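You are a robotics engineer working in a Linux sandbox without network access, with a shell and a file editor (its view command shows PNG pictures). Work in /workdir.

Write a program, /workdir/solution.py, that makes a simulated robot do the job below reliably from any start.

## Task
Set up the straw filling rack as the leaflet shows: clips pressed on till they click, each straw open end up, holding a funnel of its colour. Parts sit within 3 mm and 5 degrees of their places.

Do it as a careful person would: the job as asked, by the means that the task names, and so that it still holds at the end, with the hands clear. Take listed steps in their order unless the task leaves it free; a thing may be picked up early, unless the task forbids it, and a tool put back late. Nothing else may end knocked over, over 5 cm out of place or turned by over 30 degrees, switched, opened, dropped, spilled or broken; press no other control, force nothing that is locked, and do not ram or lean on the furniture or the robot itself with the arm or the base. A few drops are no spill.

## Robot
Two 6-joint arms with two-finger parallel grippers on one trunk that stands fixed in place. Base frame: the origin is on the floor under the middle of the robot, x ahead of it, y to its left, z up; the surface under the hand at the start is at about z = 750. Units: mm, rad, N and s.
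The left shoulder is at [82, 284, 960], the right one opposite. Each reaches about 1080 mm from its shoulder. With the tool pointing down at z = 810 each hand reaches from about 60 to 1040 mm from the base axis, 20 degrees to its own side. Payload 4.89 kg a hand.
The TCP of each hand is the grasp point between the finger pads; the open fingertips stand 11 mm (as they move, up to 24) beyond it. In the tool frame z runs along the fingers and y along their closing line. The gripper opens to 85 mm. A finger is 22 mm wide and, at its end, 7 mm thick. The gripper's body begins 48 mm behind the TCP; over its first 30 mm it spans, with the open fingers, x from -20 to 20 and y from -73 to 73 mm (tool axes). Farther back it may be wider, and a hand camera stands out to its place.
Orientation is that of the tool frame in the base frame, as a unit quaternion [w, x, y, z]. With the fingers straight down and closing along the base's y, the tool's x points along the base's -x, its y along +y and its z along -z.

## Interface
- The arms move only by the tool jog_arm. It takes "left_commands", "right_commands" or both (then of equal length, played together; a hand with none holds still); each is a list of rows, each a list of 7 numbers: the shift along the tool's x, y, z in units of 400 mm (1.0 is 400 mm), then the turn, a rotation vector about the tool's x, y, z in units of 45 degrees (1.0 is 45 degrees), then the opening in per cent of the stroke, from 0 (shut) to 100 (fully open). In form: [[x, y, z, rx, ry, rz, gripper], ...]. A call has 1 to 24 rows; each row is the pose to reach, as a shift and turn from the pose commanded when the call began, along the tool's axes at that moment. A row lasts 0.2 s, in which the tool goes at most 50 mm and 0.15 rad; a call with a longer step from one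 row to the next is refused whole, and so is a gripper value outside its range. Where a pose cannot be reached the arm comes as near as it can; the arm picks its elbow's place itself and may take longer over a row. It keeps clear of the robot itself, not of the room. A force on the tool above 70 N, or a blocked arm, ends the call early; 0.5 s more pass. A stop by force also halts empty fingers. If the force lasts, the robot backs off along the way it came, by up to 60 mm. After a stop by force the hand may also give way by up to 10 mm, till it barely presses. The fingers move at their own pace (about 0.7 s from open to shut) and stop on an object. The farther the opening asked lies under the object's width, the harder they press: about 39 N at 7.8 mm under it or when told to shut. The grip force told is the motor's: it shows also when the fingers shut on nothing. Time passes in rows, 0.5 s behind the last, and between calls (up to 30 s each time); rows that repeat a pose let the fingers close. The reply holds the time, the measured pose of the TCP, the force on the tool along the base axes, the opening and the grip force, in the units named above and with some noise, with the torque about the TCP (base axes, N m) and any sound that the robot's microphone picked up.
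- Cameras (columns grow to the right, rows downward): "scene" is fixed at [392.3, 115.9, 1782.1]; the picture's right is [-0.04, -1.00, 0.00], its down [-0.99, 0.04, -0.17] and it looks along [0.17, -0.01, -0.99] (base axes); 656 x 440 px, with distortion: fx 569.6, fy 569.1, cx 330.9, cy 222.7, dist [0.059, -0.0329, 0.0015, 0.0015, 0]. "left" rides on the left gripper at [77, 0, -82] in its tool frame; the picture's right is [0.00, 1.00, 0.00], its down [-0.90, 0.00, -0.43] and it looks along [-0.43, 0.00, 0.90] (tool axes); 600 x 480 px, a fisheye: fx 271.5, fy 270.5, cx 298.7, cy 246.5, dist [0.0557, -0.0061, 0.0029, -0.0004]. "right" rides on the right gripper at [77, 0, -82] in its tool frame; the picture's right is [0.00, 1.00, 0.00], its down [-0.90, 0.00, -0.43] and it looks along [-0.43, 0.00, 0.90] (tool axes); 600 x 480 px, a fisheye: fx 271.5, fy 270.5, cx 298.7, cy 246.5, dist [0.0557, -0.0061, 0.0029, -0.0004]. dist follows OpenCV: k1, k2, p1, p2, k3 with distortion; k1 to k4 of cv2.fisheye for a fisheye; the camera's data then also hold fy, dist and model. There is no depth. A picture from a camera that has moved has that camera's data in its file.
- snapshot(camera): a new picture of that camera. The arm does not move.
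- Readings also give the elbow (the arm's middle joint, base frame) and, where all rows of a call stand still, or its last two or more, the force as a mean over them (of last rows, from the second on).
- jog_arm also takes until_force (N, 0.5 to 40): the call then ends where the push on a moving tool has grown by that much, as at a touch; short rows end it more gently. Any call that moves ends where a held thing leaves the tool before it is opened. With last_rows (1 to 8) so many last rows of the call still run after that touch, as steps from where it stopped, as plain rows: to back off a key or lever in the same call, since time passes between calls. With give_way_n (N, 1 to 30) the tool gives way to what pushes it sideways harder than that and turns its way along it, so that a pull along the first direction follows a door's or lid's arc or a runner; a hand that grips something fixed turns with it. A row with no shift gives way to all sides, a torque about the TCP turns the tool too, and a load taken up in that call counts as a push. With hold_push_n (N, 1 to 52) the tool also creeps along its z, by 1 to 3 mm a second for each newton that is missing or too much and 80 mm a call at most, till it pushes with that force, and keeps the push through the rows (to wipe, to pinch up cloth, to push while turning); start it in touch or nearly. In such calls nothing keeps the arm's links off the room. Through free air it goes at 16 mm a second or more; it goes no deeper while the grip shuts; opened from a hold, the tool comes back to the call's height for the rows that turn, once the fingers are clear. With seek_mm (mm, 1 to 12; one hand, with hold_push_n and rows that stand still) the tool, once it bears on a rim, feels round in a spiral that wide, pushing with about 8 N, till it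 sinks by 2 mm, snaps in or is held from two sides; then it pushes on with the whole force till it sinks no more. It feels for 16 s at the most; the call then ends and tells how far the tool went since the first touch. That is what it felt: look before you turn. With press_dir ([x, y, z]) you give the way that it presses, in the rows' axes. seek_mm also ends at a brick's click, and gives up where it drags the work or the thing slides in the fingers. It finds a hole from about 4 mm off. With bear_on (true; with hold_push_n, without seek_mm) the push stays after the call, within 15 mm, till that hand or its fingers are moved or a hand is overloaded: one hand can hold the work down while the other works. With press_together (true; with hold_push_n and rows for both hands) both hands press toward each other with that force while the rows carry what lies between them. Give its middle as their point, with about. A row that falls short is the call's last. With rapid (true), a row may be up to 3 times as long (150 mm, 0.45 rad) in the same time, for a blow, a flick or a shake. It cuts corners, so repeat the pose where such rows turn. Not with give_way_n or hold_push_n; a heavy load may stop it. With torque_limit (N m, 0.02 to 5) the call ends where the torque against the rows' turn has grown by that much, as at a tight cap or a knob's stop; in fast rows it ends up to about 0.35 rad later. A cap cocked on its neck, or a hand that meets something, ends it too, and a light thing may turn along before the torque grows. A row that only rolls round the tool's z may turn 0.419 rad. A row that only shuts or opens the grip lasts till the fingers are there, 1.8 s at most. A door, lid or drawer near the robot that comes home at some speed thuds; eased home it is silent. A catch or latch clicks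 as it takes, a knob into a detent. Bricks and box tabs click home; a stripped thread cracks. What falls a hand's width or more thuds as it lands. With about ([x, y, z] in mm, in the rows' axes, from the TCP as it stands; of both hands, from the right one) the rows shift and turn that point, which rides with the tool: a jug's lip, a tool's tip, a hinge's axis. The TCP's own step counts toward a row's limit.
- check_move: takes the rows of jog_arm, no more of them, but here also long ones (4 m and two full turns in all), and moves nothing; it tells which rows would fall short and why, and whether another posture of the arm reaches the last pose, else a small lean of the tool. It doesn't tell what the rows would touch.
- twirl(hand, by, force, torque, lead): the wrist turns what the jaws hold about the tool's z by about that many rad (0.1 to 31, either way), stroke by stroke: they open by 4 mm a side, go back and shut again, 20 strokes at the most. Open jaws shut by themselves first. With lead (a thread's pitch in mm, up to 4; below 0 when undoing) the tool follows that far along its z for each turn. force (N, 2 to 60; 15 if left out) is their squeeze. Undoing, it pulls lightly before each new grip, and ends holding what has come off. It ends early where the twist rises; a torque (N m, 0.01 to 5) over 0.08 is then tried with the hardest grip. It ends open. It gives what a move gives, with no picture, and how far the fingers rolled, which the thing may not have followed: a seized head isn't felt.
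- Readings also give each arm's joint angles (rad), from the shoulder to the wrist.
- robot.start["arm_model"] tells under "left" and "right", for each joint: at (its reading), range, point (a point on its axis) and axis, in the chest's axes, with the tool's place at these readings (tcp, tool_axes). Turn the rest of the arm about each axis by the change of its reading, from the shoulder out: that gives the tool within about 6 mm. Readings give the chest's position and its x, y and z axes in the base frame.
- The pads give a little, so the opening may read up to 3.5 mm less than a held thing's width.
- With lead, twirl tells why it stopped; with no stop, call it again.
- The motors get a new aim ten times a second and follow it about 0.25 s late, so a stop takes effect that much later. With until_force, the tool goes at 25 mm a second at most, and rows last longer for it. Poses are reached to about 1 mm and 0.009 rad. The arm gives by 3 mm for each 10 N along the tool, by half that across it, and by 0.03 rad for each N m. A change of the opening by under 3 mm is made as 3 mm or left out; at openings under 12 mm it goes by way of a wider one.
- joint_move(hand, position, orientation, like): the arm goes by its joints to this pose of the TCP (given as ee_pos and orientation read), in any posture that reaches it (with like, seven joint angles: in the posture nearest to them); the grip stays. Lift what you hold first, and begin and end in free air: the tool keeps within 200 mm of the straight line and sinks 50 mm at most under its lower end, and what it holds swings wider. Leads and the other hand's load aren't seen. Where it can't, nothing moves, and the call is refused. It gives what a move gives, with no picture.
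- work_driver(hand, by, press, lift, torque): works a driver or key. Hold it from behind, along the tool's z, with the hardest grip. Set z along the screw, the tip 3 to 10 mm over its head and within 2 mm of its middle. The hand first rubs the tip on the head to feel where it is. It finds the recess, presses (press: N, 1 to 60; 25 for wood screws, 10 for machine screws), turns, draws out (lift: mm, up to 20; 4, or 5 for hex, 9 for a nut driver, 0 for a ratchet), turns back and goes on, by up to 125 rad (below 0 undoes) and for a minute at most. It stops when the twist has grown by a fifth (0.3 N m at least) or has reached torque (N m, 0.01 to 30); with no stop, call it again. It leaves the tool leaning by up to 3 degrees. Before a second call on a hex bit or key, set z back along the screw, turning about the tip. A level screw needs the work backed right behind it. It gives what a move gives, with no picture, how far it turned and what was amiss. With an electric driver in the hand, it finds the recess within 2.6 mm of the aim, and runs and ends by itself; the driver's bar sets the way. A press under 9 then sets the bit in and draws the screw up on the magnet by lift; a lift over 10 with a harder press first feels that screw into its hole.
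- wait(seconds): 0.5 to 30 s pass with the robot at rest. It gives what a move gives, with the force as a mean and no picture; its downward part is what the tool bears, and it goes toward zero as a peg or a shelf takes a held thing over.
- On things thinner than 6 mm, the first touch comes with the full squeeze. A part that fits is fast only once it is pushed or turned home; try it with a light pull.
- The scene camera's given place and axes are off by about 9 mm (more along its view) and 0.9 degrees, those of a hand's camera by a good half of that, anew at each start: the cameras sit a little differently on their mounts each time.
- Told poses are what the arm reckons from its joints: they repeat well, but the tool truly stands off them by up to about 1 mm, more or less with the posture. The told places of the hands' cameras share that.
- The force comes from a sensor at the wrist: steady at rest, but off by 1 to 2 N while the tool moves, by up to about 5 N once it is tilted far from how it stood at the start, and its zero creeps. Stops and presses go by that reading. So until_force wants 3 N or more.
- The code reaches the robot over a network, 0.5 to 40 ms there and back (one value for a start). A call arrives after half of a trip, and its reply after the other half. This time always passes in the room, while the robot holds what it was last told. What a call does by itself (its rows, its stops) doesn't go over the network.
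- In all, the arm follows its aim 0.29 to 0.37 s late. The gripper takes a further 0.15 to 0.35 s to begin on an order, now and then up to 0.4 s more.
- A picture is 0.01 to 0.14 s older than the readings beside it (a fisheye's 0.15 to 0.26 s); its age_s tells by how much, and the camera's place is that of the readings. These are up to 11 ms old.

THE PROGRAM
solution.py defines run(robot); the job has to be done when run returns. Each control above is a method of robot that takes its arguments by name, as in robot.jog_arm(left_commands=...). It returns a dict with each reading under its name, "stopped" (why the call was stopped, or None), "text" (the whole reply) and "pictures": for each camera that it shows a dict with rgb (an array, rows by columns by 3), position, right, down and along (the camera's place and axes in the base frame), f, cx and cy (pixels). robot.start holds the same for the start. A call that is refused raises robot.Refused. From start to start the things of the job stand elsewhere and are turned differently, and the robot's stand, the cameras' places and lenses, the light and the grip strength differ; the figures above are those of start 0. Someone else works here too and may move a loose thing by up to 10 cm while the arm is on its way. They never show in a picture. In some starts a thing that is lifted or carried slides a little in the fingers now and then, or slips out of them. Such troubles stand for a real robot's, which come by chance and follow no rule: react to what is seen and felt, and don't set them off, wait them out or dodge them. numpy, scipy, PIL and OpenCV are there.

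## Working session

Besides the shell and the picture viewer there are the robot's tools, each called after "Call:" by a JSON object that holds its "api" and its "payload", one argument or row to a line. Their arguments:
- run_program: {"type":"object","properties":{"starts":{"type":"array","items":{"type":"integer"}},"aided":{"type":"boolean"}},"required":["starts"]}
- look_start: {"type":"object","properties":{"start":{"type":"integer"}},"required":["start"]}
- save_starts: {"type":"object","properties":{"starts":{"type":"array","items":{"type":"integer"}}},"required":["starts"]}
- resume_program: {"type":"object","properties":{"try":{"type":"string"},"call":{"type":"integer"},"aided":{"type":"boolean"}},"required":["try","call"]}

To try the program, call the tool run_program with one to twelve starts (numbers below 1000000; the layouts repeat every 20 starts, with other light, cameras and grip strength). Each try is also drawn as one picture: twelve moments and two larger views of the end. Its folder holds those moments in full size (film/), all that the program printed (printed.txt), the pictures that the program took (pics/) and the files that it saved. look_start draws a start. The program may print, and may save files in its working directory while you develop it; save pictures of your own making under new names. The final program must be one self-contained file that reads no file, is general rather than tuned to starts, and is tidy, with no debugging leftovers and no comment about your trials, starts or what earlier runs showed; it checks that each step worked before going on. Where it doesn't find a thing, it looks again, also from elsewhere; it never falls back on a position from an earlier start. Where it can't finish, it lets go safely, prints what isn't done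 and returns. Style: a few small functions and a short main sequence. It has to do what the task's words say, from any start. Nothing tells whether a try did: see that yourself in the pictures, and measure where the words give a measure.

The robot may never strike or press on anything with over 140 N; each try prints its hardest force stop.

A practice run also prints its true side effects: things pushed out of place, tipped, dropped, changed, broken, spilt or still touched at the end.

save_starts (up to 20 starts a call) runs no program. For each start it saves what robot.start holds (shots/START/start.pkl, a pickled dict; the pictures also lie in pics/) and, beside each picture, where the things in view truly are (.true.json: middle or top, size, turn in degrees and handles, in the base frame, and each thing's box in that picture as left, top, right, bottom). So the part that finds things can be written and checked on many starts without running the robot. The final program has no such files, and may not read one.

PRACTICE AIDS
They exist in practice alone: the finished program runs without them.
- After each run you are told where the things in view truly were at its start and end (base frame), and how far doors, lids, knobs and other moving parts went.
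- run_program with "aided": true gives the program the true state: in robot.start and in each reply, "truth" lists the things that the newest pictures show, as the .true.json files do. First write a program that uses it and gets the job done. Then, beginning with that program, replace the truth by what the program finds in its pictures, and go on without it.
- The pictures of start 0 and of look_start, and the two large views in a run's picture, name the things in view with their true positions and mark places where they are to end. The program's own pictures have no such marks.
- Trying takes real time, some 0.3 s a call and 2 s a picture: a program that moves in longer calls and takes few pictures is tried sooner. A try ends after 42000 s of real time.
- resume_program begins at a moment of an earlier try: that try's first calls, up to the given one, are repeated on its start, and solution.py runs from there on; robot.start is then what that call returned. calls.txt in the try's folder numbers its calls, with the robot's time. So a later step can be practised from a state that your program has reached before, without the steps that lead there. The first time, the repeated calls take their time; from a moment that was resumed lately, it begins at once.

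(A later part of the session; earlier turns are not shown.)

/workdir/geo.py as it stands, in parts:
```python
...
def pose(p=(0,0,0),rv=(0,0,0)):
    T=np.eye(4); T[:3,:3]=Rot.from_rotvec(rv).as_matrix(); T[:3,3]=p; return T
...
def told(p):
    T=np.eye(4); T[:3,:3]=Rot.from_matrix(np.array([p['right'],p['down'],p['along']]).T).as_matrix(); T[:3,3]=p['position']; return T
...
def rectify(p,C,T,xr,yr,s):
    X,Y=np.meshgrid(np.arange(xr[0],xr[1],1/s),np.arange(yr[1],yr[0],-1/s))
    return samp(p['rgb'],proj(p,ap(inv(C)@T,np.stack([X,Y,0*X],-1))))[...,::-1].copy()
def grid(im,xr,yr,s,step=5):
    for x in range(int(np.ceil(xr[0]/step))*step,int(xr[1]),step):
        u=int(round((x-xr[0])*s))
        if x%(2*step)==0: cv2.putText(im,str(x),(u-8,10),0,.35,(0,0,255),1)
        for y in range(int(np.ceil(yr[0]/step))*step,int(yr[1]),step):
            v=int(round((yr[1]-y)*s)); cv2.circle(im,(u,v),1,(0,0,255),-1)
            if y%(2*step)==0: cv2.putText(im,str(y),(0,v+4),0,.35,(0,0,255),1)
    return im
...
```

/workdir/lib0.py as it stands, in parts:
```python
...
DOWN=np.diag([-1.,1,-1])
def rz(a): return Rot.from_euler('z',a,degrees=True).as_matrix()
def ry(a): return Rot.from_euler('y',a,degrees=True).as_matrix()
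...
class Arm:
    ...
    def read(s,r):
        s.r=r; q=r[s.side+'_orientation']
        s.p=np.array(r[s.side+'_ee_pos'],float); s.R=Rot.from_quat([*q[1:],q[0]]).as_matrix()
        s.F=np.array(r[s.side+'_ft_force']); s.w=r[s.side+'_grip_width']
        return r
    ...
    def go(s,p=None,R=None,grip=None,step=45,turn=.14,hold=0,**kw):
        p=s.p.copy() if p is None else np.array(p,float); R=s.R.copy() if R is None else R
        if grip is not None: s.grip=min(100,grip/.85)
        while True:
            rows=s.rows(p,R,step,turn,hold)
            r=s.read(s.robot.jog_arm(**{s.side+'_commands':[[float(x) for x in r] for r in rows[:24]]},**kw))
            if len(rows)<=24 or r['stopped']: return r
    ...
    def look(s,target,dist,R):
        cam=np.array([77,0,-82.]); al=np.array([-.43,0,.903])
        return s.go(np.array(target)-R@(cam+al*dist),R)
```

Call:
{"api": "run_program", "payload": {
  "starts": [0],
  "aided": true
}}

```text
start 0: the program ran to its end; ended at 44 s after 43 calls; force stops 0; side effects: none; picture: runs/006_start0/film.png
truly, at the start (base frame, mm): filling rack base middle [550.0, 127.0, 767.0], turned -88.0 degrees; well bar middle [644.0, 106.0, 773.0], turned -87.0 degrees; guide plate middle [735.0, 97.0, 768.0], turned -83.0 degrees; white upright middle [697.0, 368.0, 820.0], turned -127.0 degrees; white upright middle [667.0, 328.0, 820.0], turned -127.0 degrees; red straw middle [539.0, 357.0, 832.0], turned -90.0 degrees; red funnel middle [425.0, 122.0, 772.0], turned -91.0 degrees; red straw middle [494.0, 397.0, 832.0], turned -90.0 degrees; red funnel middle [668.0, -103.0, 772.0], turned -171.0 degrees; yellow straw middle [495.0, 317.0, 832.0], turned -90.0 degrees; yellow funnel middle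 [831.0, -201.0, 772.0], turned -17.0 degrees; yellow straw middle [538.0, 397.0, 832.0], turned -90.0 degrees; yellow funnel middle [739.0, -105.0, 772.0], turned -55.0 degrees; green straw middle [495.0, 357.0, 832.0], turned -90.0 degrees; green funnel middle [711.0, -170.0, 772.0], turned 50.0 degrees; green straw middle [539.0, 317.0, 832.0], turned -90.0 degrees
truly, at the end (base frame, mm): filling rack base middle [550.0, 127.0, 767.0], turned -88.0 degrees; well bar middle [644.0, 106.0, 773.0], turned -87.0 degrees; guide plate middle [735.0, 97.0, 768.0], turned -83.0 degrees; white upright middle [697.0, 368.0, 820.0], turned -127.0 degrees; white upright middle [667.0, 328.0, 820.0], turned -127.0 degrees; red straw middle [539.0, 357.0, 832.0], turned -90.0 degrees; red funnel middle [425.0, 122.0, 772.0], turned -91.0 degrees; red straw middle [494.0, 397.0, 832.0], turned -90.0 degrees; red funnel middle [668.0, -103.0, 772.0], turned -171.0 degrees; yellow straw middle [495.0, 317.0, 832.0], turned -90.0 degrees; yellow funnel middle [831.0, -201.0, 772.0], turned -17.0 degrees; yellow straw middle [538.0, 397.0, 832.0], turned -90.0 degrees; yellow funnel middle [739.0, -105.0, 772.0], turned -55.0 degrees; green straw middle [495.0, 357.0, 832.0], turned -90.0 degrees; green funnel middle [711.0, -170.0, 772.0], turned 50.0 degrees; green straw middle [539.0, 317.0, 832.0], turned -90.0 degrees
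17.0, 832.0], 'size': [12.0, 12.0, 150.0], 'yaw': -90.0, 'tilt': 0, 'foot_top_z': [757.0, 907.0]}], 'pictures': {}}
{'stopped': None, 'text': 'every row is in reach', 'every row is in reach': '', 'truth': [{'name': 'filling rack base', 'centre': [550.0, 127.0, 767.0], 'size': [300.0, 90.0, 34.0], 'yaw': -88.0, 'tilt': 0, 'foot_top_z': [750.0, 784.0]}, {'name': 'well bar', 'centre': [644.0, 106.0, 773.0], 'size': [244.0, 32.0, 18.0], 'yaw': -87.0, 'tilt': 0, 'foot_top_z': [764.0, 782.0]}, {'name': 'guide plate', 'centre': [735.0, 97.0, 768.0], 'size': [296.0, 44.0, 8.0], 'yaw': -83.0, 'tilt': 0, 'foot_top_z': [764.0, 772.0]}, {'name': 'white upright', 'centre': [697.0, 368.0, 820.0], 'size': [8.0, 60.0, 126.0], 'yaw': -127.0, 'tilt': 0, 'foot_top_z': [757.0, 883.0]}, {'name': 'white upright', 'centre': [667.0, 328.0, 820.0], 'size': [8.0, 60.0, 126.0], 'yaw': -127.0, 'tilt': 0, 'foot_top_z': [757.0, 883.0]}, {'name': 'red straw', 'centre': [539.0, 357.0, 832.0], 'size': [12.0, 12.0, 150.0], 'yaw': -90.0, 'tilt': 0, 'foot_top_z': [757.0, 907.0]}, {'name': 'red funnel', 'centre': [425.0, 122.0, 772.0], 'size': [33.0, 33.0, 44.0], 'yaw': -91.0, 'tilt': 0, 'foot_top_z': [750.0, 794.0]}, {'name': 'red straw', 'centre': [494.0, 397.0, 832.0], 'size': [12.0, 12.0, 150.0], 'yaw': -90.0, 'tilt': 0, 'foot_top_z': [757.0, 907.0]}, {'name': 'red funnel', 'centre': [668.0, -103.0, 772.0], 'size': [33.0, 33.0, 44.0], 'yaw': -171.0, 'tilt': 0, 'foot_top_z': [750.0, 794.0]}, {'name': 'yellow straw', 'centre': [495.0, 317.0, 832.0], 'size': [12.0, 12.0, 150.0], 'yaw': -90.0, 'tilt': 0, 'foot_top_z': [757.0, 907.0]}, {'name': 'yellow funnel', 'centre': [831.0, -201.0, 772.0], 'size': [33.0, 33.0, 44.0], 'yaw': -17.0, 'tilt': 0, 'foot_top_z': [750.0, 794.0]}, {'name': 'yellow straw', 'centre':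 [538.0, 397.0, 832.0], 'size': [12.0, 12.0, 150.0], 'yaw': -90.0, 'tilt': 0, 'foot_top_z': [757.0, 907.0]}, {'name': 'yellow funnel', 'centre': [739.0, -105.0, 772.0], 'size': [33.0, 33.0, 44.0], 'yaw': -55.0, 'tilt': 0, 'foot_top_z': [750.0, 794.0]}, {'name': 'green straw', 'centre': [495.0, 357.0, 832.0], 'size': [12.0, 12.0, 150.0], 'yaw': -90.0, 'tilt': 0, 'foot_top_z': [757.0, 907.0]}, {'name': 'green funnel', 'centre': [711.0, -170.0, 772.0], 'size': [33.0, 33.0, 44.0], 'yaw': 50.0, 'tilt': 0, 'foot_top_z': [750.0, 794.0]}, {'name': 'green straw', 'centre': [539.0, 317.0, 832.0], 'size': [12.0, 12.0, 150.0], 'yaw': -90.0, 'tilt': 0, 'foot_top_z': [757.0, 907.0]}], 'pictures': {}}
```

```bash
cd /workdir; cut -c1-500 runs/006_start0/printed.txt | head -32
```

```text
go [-0.4  0.   0.8] [-1.04  3.86 -1.62] [-0.2  0.2  0.1] 12.0 None 3.7
wait [-0.4  0.   0.8] [-1.04  3.86 -1.62] [0.  0.3 0.3] 12.0 None 4.7
wait [-0.4  0.   0.8] [-1.04  3.86 -1.62] [-0.1  0.1  0.1] 12.0 None 7.2
zero [-0.4  0.   0.8] [-1.04  3.86 -1.62] [-0.3  0.4  0.2] 12.0 None 8.1
zero [-0.4  0.   0.8] [-1.04  3.86 -1.62] [0.  0.3 0.2] 12.0 None 8.9
fix [ 0.6  0.2 -0.2] [-1.04  3.86 -1.62] [0.1 0.4 0.3] 12.0 None 9.7
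fix [-0.4  0.1 -0.2] [-0.38 -6.31  6.62] [-0.2  0.3 -0.2] 12.0 None 10.6
fix [-0.4  0.1 -0.3] [-1.04  3.86 -1.62] [0.1 0.4 0.1] 12.0 None 11.4
fix [ 0.5 -1.   0.8] [-1.04  3.86 -1.62] [-0.4  0.1 -0.2] 12.0 None 12.2
x+.2 [ 0.5 -1.   0.9] [-1.04  3.86 -1.62] [-0.2  0.2 -0.2] 12.0 None 13.0
x+.2 [ 0.5 -1.   0.9] [-1.04  3.86 -1.62] [-0.4  0.2 -0.1] 12.0 None 13.9
x+.2 [1.6 0.  0.9] [-1.04  3.86 -1.62] [-0.4  0.2 -0.4] 12.0 None 14.7
x+.2 [1.7 0.  1. ] [-1.04  3.86 -1.62] [-0.2  0.3 -0.2] 12.0 None 15.5
x-.2 [1.6 0.  1. ] [-1.04  3.86 -1.62] [-0.5  0.3  0. ] 12.0 None 16.4
x-.2 [1.7 0.  1. ] [-1.04  3.86 -1.62] [-0.5  0.3 -0.3] 12.0 None 17.2
x-.2 [ 0.6 -0.9  0.8] [-0.52  1.93 -1.62] [ 0.1  0.2 -0.1] 12.0 None 18.0
x-.2 [ 0.5 -0.9  0.8] [-1.04  3.86 -1.62] [ 0.   0.2 -0.2] 12.0 None 18.8
y+.3 [0.5 0.  1. ] [-1.04  3.86 -1.62] [0.1 0.1 0.1] 12.0 None 19.7
y+.3 [0.5 0.  1. ] [-1.04  3.86 -1.62] [ 0.4  0.2 -0.2] 12.0 None 20.5
y+.3 [0.6 0.  1. ] [-1.04  3.86 -1.62] [0.1 0.2 0. ] 12.0 None 21.3
y-.3 [0.5 0.  1. ] [-1.04  3.86 -1.62] [ 0.3  0.2 -0.3] 12.0 None 22.1
y-.3 [0.6 0.  1. ] [-1.04  3.86 -1.62] [ 0.   0.1 -0.1] 12.0 None 23.0
y-.3 [0.6 0.  1. ] [-1.04  3.86 -1.62] [0.2 0.  0.1] 12.0 None 23.8
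z-5 [ 0.9 -0.4 -4.5] [-1.04  3.86 -1.62] [-0.1  0.3  0. ] 12.0 None 25.0
z-5 [ 0.8 -0.3 -9.2] [-1.04  3.86 -1.62] [0.  0.2 0.5] 12.0 None 26.3
z-5 [  0.5  -0.2 -14.5] [-1.41 -2.45 -1.62] [0.2 0.1 0.2] 12.0 None 27.5
z-5 [  0.5  -0.2 -19.7] [-0.9  -4.38 -1.62] [-0.1  0.5  0. ] 12.0 None 28.7
z+5 [  0.3  -0.2 -14.7] [-0.9  -4.38 -1.62] [ 0.1  0.5 -0.6] 12.0 None 29.9
z+5 [ 0.4 -0.2 -9.3] [-0.9  -4.38 -1.62] [-0.3  0.1 -0.7] 12.0 None 31.2
z-20 [  0.6  -0.4 -29.2] [-0.9  -4.38 -1.62] [ 0.1 -0.3  0. ] 12.0 None 32.4
z-20 [  0.4  -0.4 -49.7] [-0.9  -4.38 -1.62] [0.1 0.5 0.2] 12.0 None 33.6
touch [  0.8  -0.4 -55.4] [-0.9  -4.38 -1.62] [0.2 0.5 0.7] 12.0 stopped in row 8 (right hand): the force on the tool changed by as much as was asked; the commanded pose now lies on the row's line, as far along as the tool got 35.8
```

```bash
cd /workdir; cut -c1-330 runs/006_start0/printed.txt | tail -n +33 | grep -v '^left'; cat lib0.py > solution.py; cat >> solution.py <<'E'
def run(robot):
    rng=np.random.default_rng(0)
    a=Arm(robot,'right'); c=[a.p.copy(),a.R.copy()]; D=[]
    def to(tag,p,R,n=None,**kw):
        d=c[1].T@(p-c[0]); rv=Rot.from_matrix(c[1].T@R).as_rotvec()
        n=n or max(1,int(np.ceil(max(np.linalg.norm(d)/45,np.linalg.norm(rv)/.14))))
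        r=a.read(robot.jog_arm(right_commands=[[*map(float,d*k/n/400),*map(float,rv*k/n/(np.pi/4)),100] for k in range(1,n+1)],**kw))
        c[:]=[p,R]; D.append((tag,p,R,a.p,a.R,r['right_joint angles']))
    T=np.array([520,-250,1000.]); R=rz(30)@DOWN
    to('go',T,R)
    for i in range(30): to('ramp',T+np.array([.3,.2,.25])*i,R)
    for i in range(30): to('rot',T,Rot.from_rotvec(np.array([1.5,1,2])*i/1000).as_matrix()@R)
    for i in range(40): to('rand',T+rng.uniform(-6,6,3),R,n=2)
    for i in range(20): to('down',T+[.2,.2,-3.3*i],R,n=3,until_force=4)
    for i in range(16):
        p=T+np.array([.3,.2,.25])*i; Q=Rot.from_rotvec(np.array([1.5,1,2])*i/1000).as_matrix()@R; q=Rot.from_matrix(Q).as_quat()
        r=a.read(robot.joint_move(hand='right',position=p.tolist(),orientation=[float(q[3]),*map(float,q[:3])]))
        D.append(('joint',p,Q,a.p,a.R,r['right_joint angles']))
    print(r['time'])
    pickle.dump(D,open('m.pkl','wb'))
E
```

```text
time: 35.8
wait [  0.7  -0.4 -55.3] [-0.9  -4.38 -1.62] [0.1 0.4 0.3] 12.0 None 36.9
zero [  0.7  -0.4 -55.3] [-0.9  -4.38 -1.62] [0.1 0.7 0.3] 12.0 None 37.7
up5 [  0.7  -0.5 -49.9] [-0.9  -4.38 -1.62] [ 0.1  0.4 -0.1] 12.0 None 38.5
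touch [  0.7  -0.3 -55.4] [-1.41 -2.45 -1.62] [0.8 0.6 0.8] 12.0 stopped in row 4 (right hand): the force on the tool changed by as much as was asked; the commanded pose now lies on the row's line, as far along as the tool got 39.8
dn2 [  0.5  -0.3 -55.4] [-1.41 -2.45 -1.62] [-0.5 -0.1  6.1] 12.0 None 40.6
dn2 [  0.6  -0.4 -55.4] [-1.41 -2.45 -1.62] [-2.  -0.2 12.2] 12.0 None 41.5
up10 [  0.7  -0.5 -49.5] [-0.9  -4.38 -1.62] [ 0.4  0.3 -1. ] 12.0 None 42.3
{'stopped': None, 'text': 'right hand would fall short: row 1 (row 1: joint 3 at its end (1 is at the shoulder); short by 170.0 mm and 0.0 rad; no clear posture reaches the last pose from here)', 'right hand would fall short': 'row 1 (row 1: joint 3 at its end (1 is at the shoulder); short by 170.0 mm and 0.0 rad; no clear postu
{'stopped': None, 'text': 'every row is in reach', 'every row is in reach': '', 'truth': [{'name': 'filling rack base', 'centre': [550.0, 127.0, 767.0], 'size': [300.0, 90.0, 34.0], 'yaw': -88.0, 'tilt': 0, 'foot_top_z': [750.0, 784.0]}, {'name': 'well bar', 'centre': [644.0, 106.0, 773.0], 'size': [244.0, 32.0, 18.0], 'yaw': -8
```

Call:
{"api": "run_program", "payload": {
  "starts": [0],
  "aided": true
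}}

```text
start 0: the program ran to its end; ended at 130 s after 137 calls; force stops 0; side effects: none; picture: runs/007_start0/film.png
truly, at the start (base frame, mm): filling rack base middle [550.0, 127.0, 767.0], turned -88.0 degrees; well bar middle [644.0, 106.0, 773.0], turned -87.0 degrees; guide plate middle [735.0, 97.0, 768.0], turned -83.0 degrees; white upright middle [697.0, 368.0, 820.0], turned -127.0 degrees; white upright middle [667.0, 328.0, 820.0], turned -127.0 degrees; red straw middle [539.0, 357.0, 832.0], turned -90.0 degrees; red funnel middle [425.0, 122.0, 772.0], turned -91.0 degrees; red straw middle [494.0, 397.0, 832.0], turned -90.0 degrees; red funnel middle [668.0, -103.0, 772.0], turned -171.0 degrees; yellow straw middle [495.0, 317.0, 832.0], turned -90.0 degrees; yellow funnel middle [831.0, -201.0, 772.0], turned -17.0 degrees; yellow straw middle [538.0, 397.0, 832.0], turned -90.0 degrees; yellow funnel middle [739.0, -105.0, 772.0], turned -55.0 degrees; green straw middle [495.0, 357.0, 832.0], turned -90.0 degrees; green funnel middle [711.0, -170.0, 772.0], turned 50.0 degrees; green straw middle [539.0, 317.0, 832.0], turned -90.0 degrees
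truly, at the end (base frame, mm): filling rack base middle [550.0, 127.0, 767.0], turned -88.0 degrees; well bar middle [644.0, 106.0, 773.0], turned -87.0 degrees; guide plate middle [735.0, 97.0, 768.0], turned -83.0 degrees; white upright middle [697.0, 368.0, 820.0], turned -127.0 degrees; white upright middle [667.0, 328.0, 820.0], turned -127.0 degrees; red straw middle [539.0, 357.0, 832.0], turned -90.0 degrees; red funnel middle [425.0, 122.0, 772.0], turned -91.0 degrees; red straw middle [494.0, 397.0, 832.0], turned -90.0 degrees; red funnel middle [668.0, -103.0, 772.0], turned -171.0 degrees; yellow straw middle [495.0, 317.0, 832.0], turned -90.0 degrees; yellow funnel middle [831.0, -201.0, 772.0], turned -17.0 degrees; yellow straw middle [538.0, 397.0, 832.0], turned -90.0 degrees; yellow funnel middle [739.0, -105.0, 772.0], turned -55.0 degrees; green straw middle [495.0, 357.0, 832.0], turned -90.0 degrees; green funnel middle [711.0, -170.0, 772.0], turned 50.0 degrees; green straw middle [539.0, 317.0, 832.0], turned -90.0 degrees
130.2
```

```bash
cd /workdir; cat > t4.py <<'E'
from geo import *
D=pickle.load(open('runs/007_start0/m.pkl','rb'))
T,R=D[0][1:3]
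im=np.full((1000,1500,3),255,np.uint8)
cols=[(0,0,255),(0,150,0),(255,0,0)]
def cell(j,i,pts,s,title):
    o=np.array([j*500+250,i*500+250]); cv2.putText(im,title,(j*500+5,i*500+15),0,.5,(0,0,0))
    for k in range(-12,13):
        if abs(k*s)<250: cv2.line(im,(int(o[0]-245),int(o[1]+k*s)),(int(o[0]+245),int(o[1]+k*s)),(220,220,220))
    for c,x,y in pts: cv2.circle(im,tuple(int(v) for v in o+np.array([x,-y])*s),3,cols[c],-1)
rv=lambda Q:Rot.from_matrix(Q@R.T).as_rotvec()/np.radians(.5)
P=lambda tag,o:[(c,d[1][c]-T[c]-o,d[3][c]-T[c]-o) for d in D if d[0]==tag for c in range(3)]
Q=lambda tag,o:[(c,rv(d[2])[c]-o,rv(d[4])[c]-o) for d in D if d[0]==tag for c in range(3)]
cell(0,0,P('ramp',4),48,'ramp');cell(1,0,Q('rot',3),60,'rot');cell(2,0,P('rand',0),38,'rand');cell(0,1,P('joint',2),80,'joint p');cell(1,1,Q('joint',2),80,'joint r')
cell(2,1,[(c,(i-10)/4,d[3][c]-d[1][c]) for i,d in enumerate([d for d in D if d[0]=='down']) for c in range(3)],80,'down err')
cv2.imwrite('v/a.png',cv2.resize(im,None,fx=.8,fy=.8,interpolation=cv2.INTER_AREA))
print(np.array([d[3]-T for d in D if d[0]=='rot']).T)
print(np.array([rv(d[4]) for d in D if d[0]=='down']).T)
E
python3 t4.py
```

```text
[[ 0.9  0.9  0.9  0.9  0.9  0.9  0.9  1.1  1.   1.   1.   1.   1.   1.   1.2  1.2  1.2  1.2  1.3  1.3  1.3  1.5  1.5  1.5  1.5  1.5  1.6  1.6  1.6  1.6]
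 [ 0.3  0.2  0.3  0.1  0.1  0.1  0.1  0.2  0.1  0.   0.1  0.1  0.1  0.1 -0.1  0.   0.   0.  -0.2 -0.2 -0.2  0.7  0.7  0.7  0.7  0.7  0.7  0.5  0.6  0.6]
 [-1.  -1.  -1.  -1.  -1.  -1.  -1.  -0.9 -0.9 -0.9 -0.9 -0.9 -0.9 -0.9 -0.8 -0.8 -0.8 -0.8 -2.  -1.9 -1.9 -2.  -1.9 -2.  -1.9 -1.9 -1.9 -1.9 -1.9 -2. ]]
[[-0.38 -0.38 -0.38 -0.38 -0.16 -0.16 -0.38 -0.16 -0.16 -0.38 -0.38 -0.38 -0.38 -0.38 -0.16 -0.16 -0.38 -0.38 -0.16 -0.38]
 [-0.34 -0.34 -0.34 -0.34 -0.28 -0.28 -0.34 -0.28 -0.28 -0.34 -0.34 -0.34 -0.34 -0.34 -0.28 -0.28 -0.34 -0.34 -0.28 -0.34]
 [-0.19 -0.19 -0.19 -0.19 -0.19 -0.19 -0.19 -0.19 -0.19 -0.19 -0.19 -0.19 -0.19 -0.19 -0.19 -0.19 -0.19 -0.19 -0.19 -0.19]]
```

View /workdir/v/a.png

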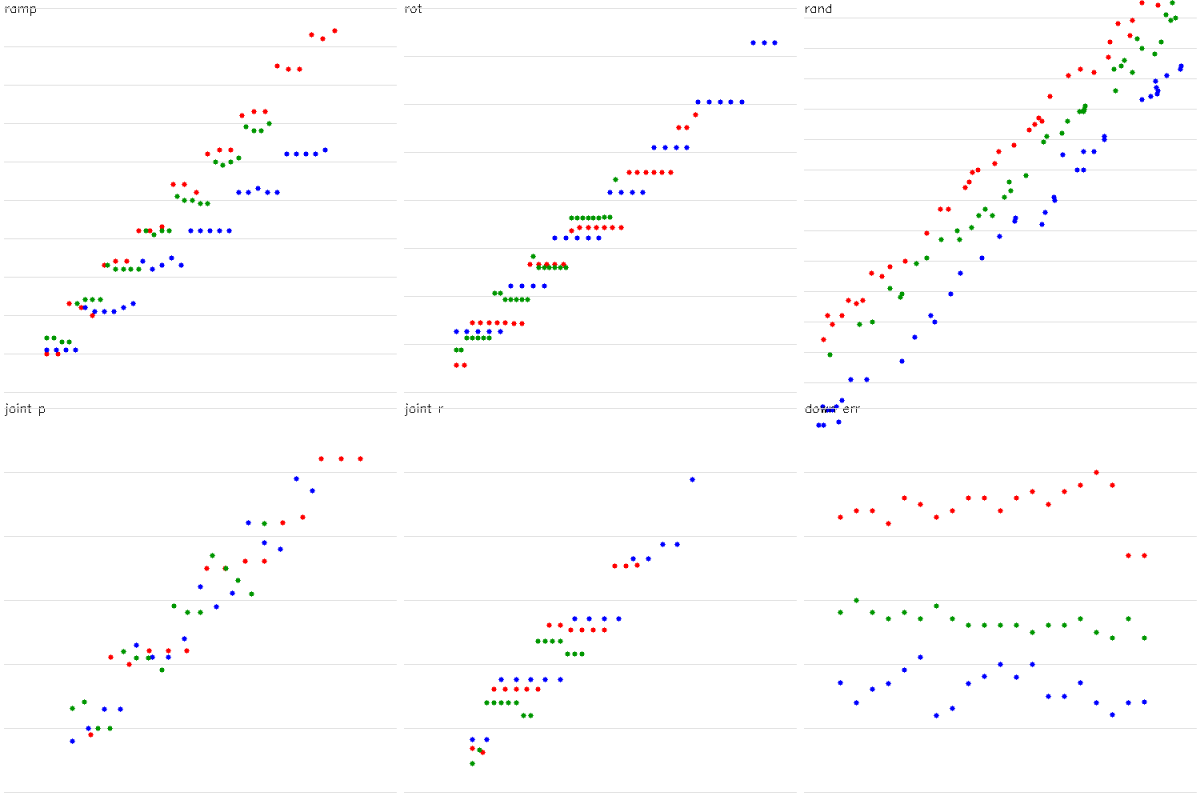

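```bash
cd /workdir; cat > t4.py <<'E'
from geo import *
D=pickle.load(open('runs/007_start0/m.pkl','rb'))
T,R=D[0][1:3]
for tags in (('rand',),('rand','ramp'),('rand','ramp','down')):
  A=np.array([d[3] for d in D if d[0] in tags])
  g=np.arange(-1.3,1.3,.02); K=np.stack(np.meshgrid(g,g,g[g>-.2]),-1).reshape(-1,3); K=K[np.linalg.norm(K,axis=1)>.5]
  p=np.concatenate([abs(np.exp(2j*np.pi*k@A.T).mean(1)) for k in np.array_split(K,40)])
  for j in range(5):
    i=p.argmax(); print(tags,K[i],p[i].round(2)); p[(np.linalg.norm(K-K[i],axis=1)<.3)|(np.linalg.norm(K+K[i],axis=1)<.3)]=0
print(np.array([d[3]-T for d in D if d[0]=='ramp']).T)
print(np.array([d[3]-T for d in D if d[0]=='down']).T)
E=np.array([d[3]-d[1] for d in D if d[0]=='rand']); print(E.mean(0),E.std(0),np.ptp(E,axis=0))
print(np.array([d[3]-T for d in D if d[0]=='joint']).T)
E
python3 t4.py
```

```text
('rand',) [-0.28  0.18  0.72] 0.56
('rand',) [-0.04 -1.    0.02] 0.53
('rand',) [-1.3   0.36  0.3 ] 0.53
('rand',) [1.12 0.68 0.34] 0.51
('rand',) [ 0.14 -1.06  0.88] 0.51
('rand', 'ramp') [-0.04 -1.2   0.16] 0.58
('rand', 'ramp') [-0.08 -0.08  1.2 ] 0.58
('rand', 'ramp') [ 0.06 -1.08 -0.12] 0.56
('rand', 'ramp') [-0.98 -0.24  1.24] 0.54
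('rand', 'ramp') [0.   0.06 0.94] 0.54
('rand', 'ramp', 'down') [0.   0.04 0.96] 0.53
('rand', 'ramp', 'down') [-0.3 -0.6  0. ] 0.51
('rand', 'ramp', 'down') [-0.36  0.32  0.3 ] 0.49
('rand', 'ramp', 'down') [0.22 0.74 0.96] 0.47
('rand', 'ramp', 'down') [ 0.8  -0.82  0.02] 0.46
[[ 0.   0.   1.3  1.2  1.   2.3  2.4  2.4  3.2  3.2  3.3  4.4  4.4  4.2  5.2  5.3  5.3  6.2  6.3  6.3  7.5  7.4  7.4  8.3  8.2  8.4  9.4  9.4  9.4 10.3]
 [ 0.4  0.4  0.3  0.3  1.3  1.4  1.4  1.4  2.3  2.2  2.2  2.2  2.2  3.2  3.1  3.2  3.2  4.1  4.   4.   3.9  3.9  5.   4.9  5.   5.1  5.9  5.8  5.8  6. ]
 [ 0.1  0.1  0.1  0.1  1.2  1.1  1.1  1.1  1.2  1.3  2.4  2.2  2.3  2.5  2.3  3.2  3.2  3.2  3.2  3.2  4.2  4.2  4.3  4.2  4.2  5.2  5.2  5.2  5.2  5.3]]
[[  1.5   1.6   1.6   1.4   1.8   1.7   1.5   1.6   1.8   1.8   1.6   1.8   1.9   1.7   1.9   2.    2.2   2.    0.9   0.9]
 [  0.    0.2   0.   -0.1   0.   -0.1   0.1  -0.1  -0.2  -0.2  -0.2  -0.2  -0.3  -0.2  -0.2  -0.1  -0.3  -0.4  -0.1  -0.4]
 [ -1.3  -4.9  -8.  -11.2 -14.3 -17.4 -21.6 -24.8 -27.7 -30.9 -34.  -37.5 -40.6 -44.4 -47.7 -50.8 -54.4 -57.9 -61.  -64.3]]
[ 1.51  0.27 -1.47] [0.26 0.29 0.31] [1.07 1.11 1.61]
[[-0.2 -0.1  1.1  1.   1.2  1.2  1.2  2.5  2.5  2.6  2.6  3.2  3.3  4.2  4.2  4.2]
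 [ 0.3  0.4  0.   0.   1.2  1.1  1.1  0.9  1.9  1.8  1.8  2.7  2.5  2.3  2.1  3.2]
 [-0.2  0.   0.3  0.3  1.3  1.1  1.1  1.4  2.2  1.9  2.1  3.2  2.9  2.8  3.9  3.7]]
```

```bash
cd /workdir; cat lib0.py > solution.py; cat >> solution.py <<'E'
def run(robot):
    np.set_printoptions(precision=2,suppress=True,linewidth=200)
    rng=np.random.default_rng(0)
    a=Arm(robot,'right'); c=[a.p.copy(),a.R.copy()]; D=[]
    def to(tag,path,**kw):
        rows=[[*map(float,c[1].T@(p-c[0])/400),*map(float,Rot.from_matrix(c[1].T@R).as_rotvec()/(np.pi/4)),100] for p,R in path]
        r=a.read(robot.jog_arm(right_commands=rows,**kw))
        c[:]=path[-1]; D.append((tag,*path[-1],a.p,a.R))
    T=a.p.copy(); R=a.R.copy()
    rot=lambda v:Rot.from_rotvec(v).as_matrix()
    for amp,hold in ((1.5,2),(3,2),(8,2),(3,1)):
        for i in range(12):
            p=T+.17*i; Q=rot(np.ones(3)*.0015*i)@R
            to(f'amp{amp}_{hold}',[(p+amp,rot(np.ones(3)*.009*amp)@Q)]*hold+[(p,Q)])
    for i in range(12): to('same',[(T+3,rot(np.ones(3)*.027)@R)]*2+[(T,R)])
    for i in range(12): to('zonly',[(T+.17*i+[0,0,8],R)]*2+[(T+.17*i,R)])
    for i in range(12): to('give',[(T+.17*i,rot(np.ones(3)*.0015*i)@R)]*2,give_way_n=20)
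    for tag in dict.fromkeys(d[0] for d in D):
        E=np.array([[*(d[3]-d[1]),*Rot.from_matrix(d[4]@d[2].T).as_rotvec()/.009] for d in D if d[0]==tag])
        print(tag,E.mean(0),E.std(0)); print(E.T[[0,1,5]].round(1))
E
```

```text
(no output)
```

Call:
{"api": "run_program", "payload": {
  "starts": [0],
  "aided": true
}}

```text
start 0: the program ran to its end; ended at 98 s after 84 calls; force stops 0; side effects: none; picture: runs/008_start0/film.png
truly, at the start (base frame, mm): filling rack base middle [550.0, 127.0, 767.0], turned -88.0 degrees; well bar middle [644.0, 106.0, 773.0], turned -87.0 degrees; guide plate middle [735.0, 97.0, 768.0], turned -83.0 degrees; white upright middle [697.0, 368.0, 820.0], turned -127.0 degrees; white upright middle [667.0, 328.0, 820.0], turned -127.0 degrees; red straw middle [539.0, 357.0, 832.0], turned -90.0 degrees; red funnel middle [425.0, 122.0, 772.0], turned -91.0 degrees; red straw middle [494.0, 397.0, 832.0], turned -90.0 degrees; red funnel middle [668.0, -103.0, 772.0], turned -171.0 degrees; yellow straw middle [495.0, 317.0, 832.0], turned -90.0 degrees; yellow funnel middle [831.0, -201.0, 772.0], turned -17.0 degrees; yellow straw middle [538.0, 397.0, 832.0], turned -90.0 degrees; yellow funnel middle [739.0, -105.0, 772.0], turned -55.0 degrees; green straw middle [495.0, 357.0, 832.0], turned -90.0 degrees; green funnel middle [711.0, -170.0, 772.0], turned 50.0 degrees; green straw middle [539.0, 317.0, 832.0], turned -90.0 degrees
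truly, at the end (base frame, mm): filling rack base middle [550.0, 127.0, 767.0], turned -88.0 degrees; well bar middle [644.0, 106.0, 773.0], turned -87.0 degrees; guide plate middle [735.0, 97.0, 768.0], turned -83.0 degrees; white upright middle [697.0, 368.0, 820.0], turned -127.0 degrees; white upright middle [667.0, 328.0, 820.0], turned -127.0 degrees; red straw middle [539.0, 357.0, 832.0], turned -90.0 degrees; red funnel middle [425.0, 122.0, 772.0], turned -91.0 degrees; red straw middle [494.0, 397.0, 832.0], turned -90.0 degrees; red funnel middle [668.0, -103.0, 772.0], turned -171.0 degrees; yellow straw middle [495.0, 317.0, 832.0], turned -90.0 degrees; yellow funnel middle [831.0, -201.0, 772.0], turned -17.0 degrees; yellow straw middle [538.0, 397.0, 832.0], turned -90.0 degrees; yellow funnel middle [739.0, -105.0, 772.0], turned -55.0 degrees; green straw middle [495.0, 357.0, 832.0], turned -90.0 degrees; green funnel middle [711.0, -170.0, 772.0], turned 50.0 degrees; green straw middle [539.0, 317.0, 832.0], turned -90.0 degrees
amp1.5_2 [0.27 0.57 0.26 0.1  0.04 0.16] [0.2  0.26 0.26 0.25 0.22 0.21]
[[ 0.1  0.5  0.2  0.2  0.2 -0.1  0.5  0.3  0.2  0.2  0.6  0.4]
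 [ 0.2  0.5  0.2  0.7  0.5  0.6  0.8  0.9  1.   0.7  0.3  0.5]
 [ 0.2  0.3  0.1 -0.1 -0.2 -0.2  0.1  0.4  0.4  0.1  0.3  0.4]]
amp3_2 [0.45 0.79 0.71 0.14 0.03 0.08] [0.25 0.18 0.29 0.22 0.22 0.21]
[[ 0.5  0.3  0.5  0.6  0.1  0.5  0.9 -0.1  0.4  0.8  0.5  0.4]
 [ 0.8  0.8  0.8  0.9  0.5  1.   0.6  0.8  0.9  1.1  0.9  0.4]
 [ 0.  -0.2 -0.1  0.2  0.2  0.3 -0.1 -0.1  0.   0.1  0.1  0.6]]
amp8_2 [1.   0.84 0.84 0.4  0.23 0.08] [0.22 0.2  0.27 0.2  0.16 0.24]
[[ 0.8  1.3  1.4  1.1  0.9  0.9  0.8  0.9  0.8  1.1  0.7  1.3]
 [ 0.8  0.8  0.6  0.6  0.5  1.1  0.8  1.   0.8  1.2  1.   0.9]
 [-0.2  0.1  0.6  0.4 -0.2  0.1  0.1 -0.1  0.2 -0.2  0.3 -0.1]]
amp3_1 [1.08 1.29 1.13 0.29 0.19 0.25] [0.26 0.24 0.29 0.2  0.3  0.27]
[[ 0.8  1.   1.1  0.5  1.3  1.4  1.4  1.2  0.7  1.3  1.1  1.2]
 [ 1.2  1.2  1.4  1.3  0.9  1.7  1.2  1.2  1.7  1.   1.2  1.5]
 [ 0.7  0.5  0.1 -0.1  0.4  0.1  0.1 -0.1  0.7  0.3 -0.1  0.4]]
same [1.45 1.53 1.36 0.37 0.18 0.39] [0.33 0.22 0.26 0.14 0.12 0.18]
[[0.9 1.1 1.1 1.  1.8 1.5 1.8 1.9 1.7 1.5 1.7 1.4]
 [1.5 1.7 1.9 1.3 1.5 1.6 1.6 1.6 1.8 1.3 1.1 1.4]
 [0.  0.  0.4 0.4 0.4 0.4 0.4 0.7 0.4 0.4 0.4 0.4]]
zonly [1.22 1.57 1.46 0.22 0.22 0.44] [0.26 0.34 0.29 0.   0.   0.  ]
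[[1.1 0.9 1.1 0.9 1.6 1.6 1.6 1.3 1.2 1.3 1.  1. ]
 [1.3 1.1 1.7 1.2 1.  2.2 2.  1.8 1.6 1.5 1.8 1.6]
 [0.4 0.4 0.4 0.4 0.4 0.4 0.4 0.4 0.4 0.4 0.4 0.4]]
give [1.46 1.94 1.53 0.25 0.19 0.34] [0.3  0.45 0.32 0.29 0.24 0.24]
[[ 1.3  1.1  1.   1.7  1.5  1.4  1.3  1.1  1.9  1.8  1.8  1.6]
 [ 1.6  1.5  1.4  2.   1.6  1.5  2.6  2.4  2.1  1.6  2.6  2.4]
 [ 0.4  0.3  0.1 -0.1  0.7  0.5  0.3  0.2  0.   0.7  0.6  0.4]]
```

```bash
cd /workdir; head -4 runs/008_start0/printed.txt
```

```text
amp1.5_2 [0.27 0.57 0.26 0.1  0.04 0.16] [0.2  0.26 0.26 0.25 0.22 0.21]
[[ 0.1  0.5  0.2  0.2  0.2 -0.1  0.5  0.3  0.2  0.2  0.6  0.4]
 [ 0.2  0.5  0.2  0.7  0.5  0.6  0.8  0.9  1.   0.7  0.3  0.5]
 [ 0.2  0.3  0.1 -0.1 -0.2 -0.2  0.1  0.4  0.4  0.1  0.3  0.4]]
```

```bash
cd /workdir; cat > t5.py <<'E'
from geo import *
ims=[]
for i in (3,9,4,11,10,18):
    s=pickle.load(open(f'shots/{i}/start.pkl','rb'))
    T=pose([0,0,750],[0,0,-np.pi/2]); xr,yr=(-1000,800),(100,1300); sc=.33
    a,b=[rectify(s['pictures'][k],told(s['pictures'][k]),T,xr,yr,sc) for k in('left','right')]
    a[:,330:]=b[:,330:]
    ims.append(grid(a,xr,yr,sc,100))
cv2.imwrite('v/a.png',np.vstack([np.hstack(ims[:3]),np.hstack(ims[3:])]))
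E
python3 t5.py
```

```text
(no output)
```

View /workdir/v/a.png

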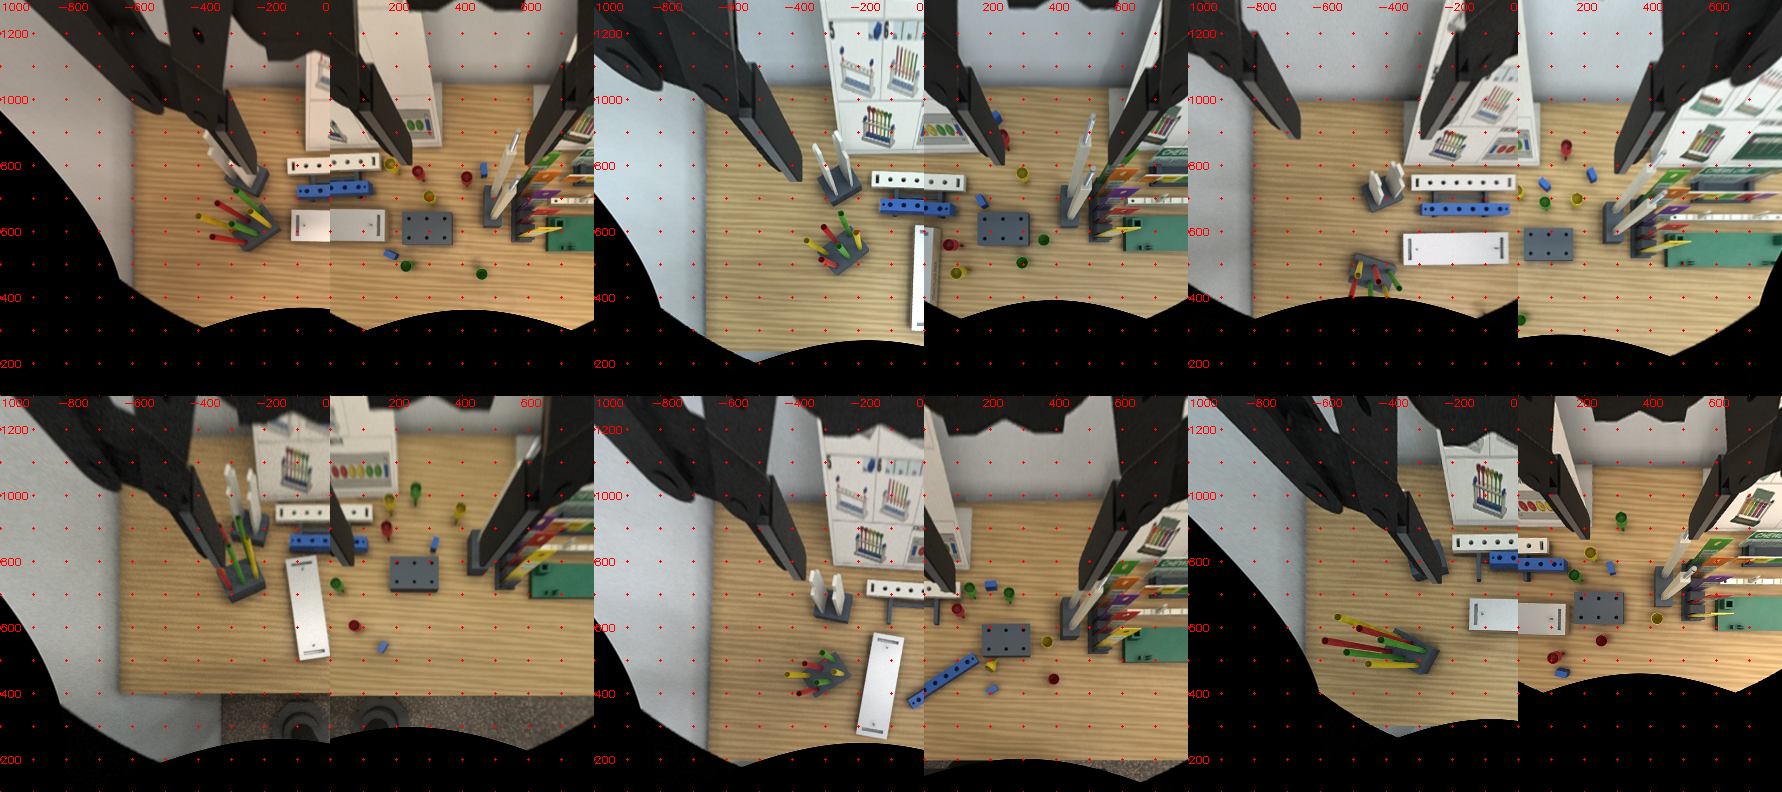

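```bash
cd /workdir; cat lib0.py > solution.py; cat >> solution.py <<'E'
def run(robot):
    L,Rr=Arm(robot,'left'),Arm(robot,'right')
    B=[t for t in robot.start['truth'] if 'base' in t['name']][0]['centre']
    D=[]
    def snap(a,name): D.append(dict(name=name,side=a.side,pic=a.snap(),p=a.p,R=a.R,w=a.w,q=a.r[a.side+'_joint angles']))
    Rr.go([380,-420,1150],DOWN)
    for a,s in ((L,1),(Rr,-1)):
        for x,y,z,yaw in ((460,60,1050,0),(800,60,1060,0),(820,300,1060,-70),(620,370,1050,0),(420,280,1040,-70)):
            a.go([x,s*y,z],rz(s*yaw)@DOWN); snap(a,'survey')
        for yaw,tilt,d in ((-130,15,320),(-45,-10,360),(30,25,310),(100,0,320)):
            a.look(B,d,rz(s*yaw)@ry(tilt)@DOWN); snap(a,'cal')
        a.go([380,s*420,1150],DOWN)
    pickle.dump(dict(D=D,truth=robot.start['truth'],model=robot.start['arm_model']),open('survey.pkl','wb'))
E
```

```text
(no output)
```

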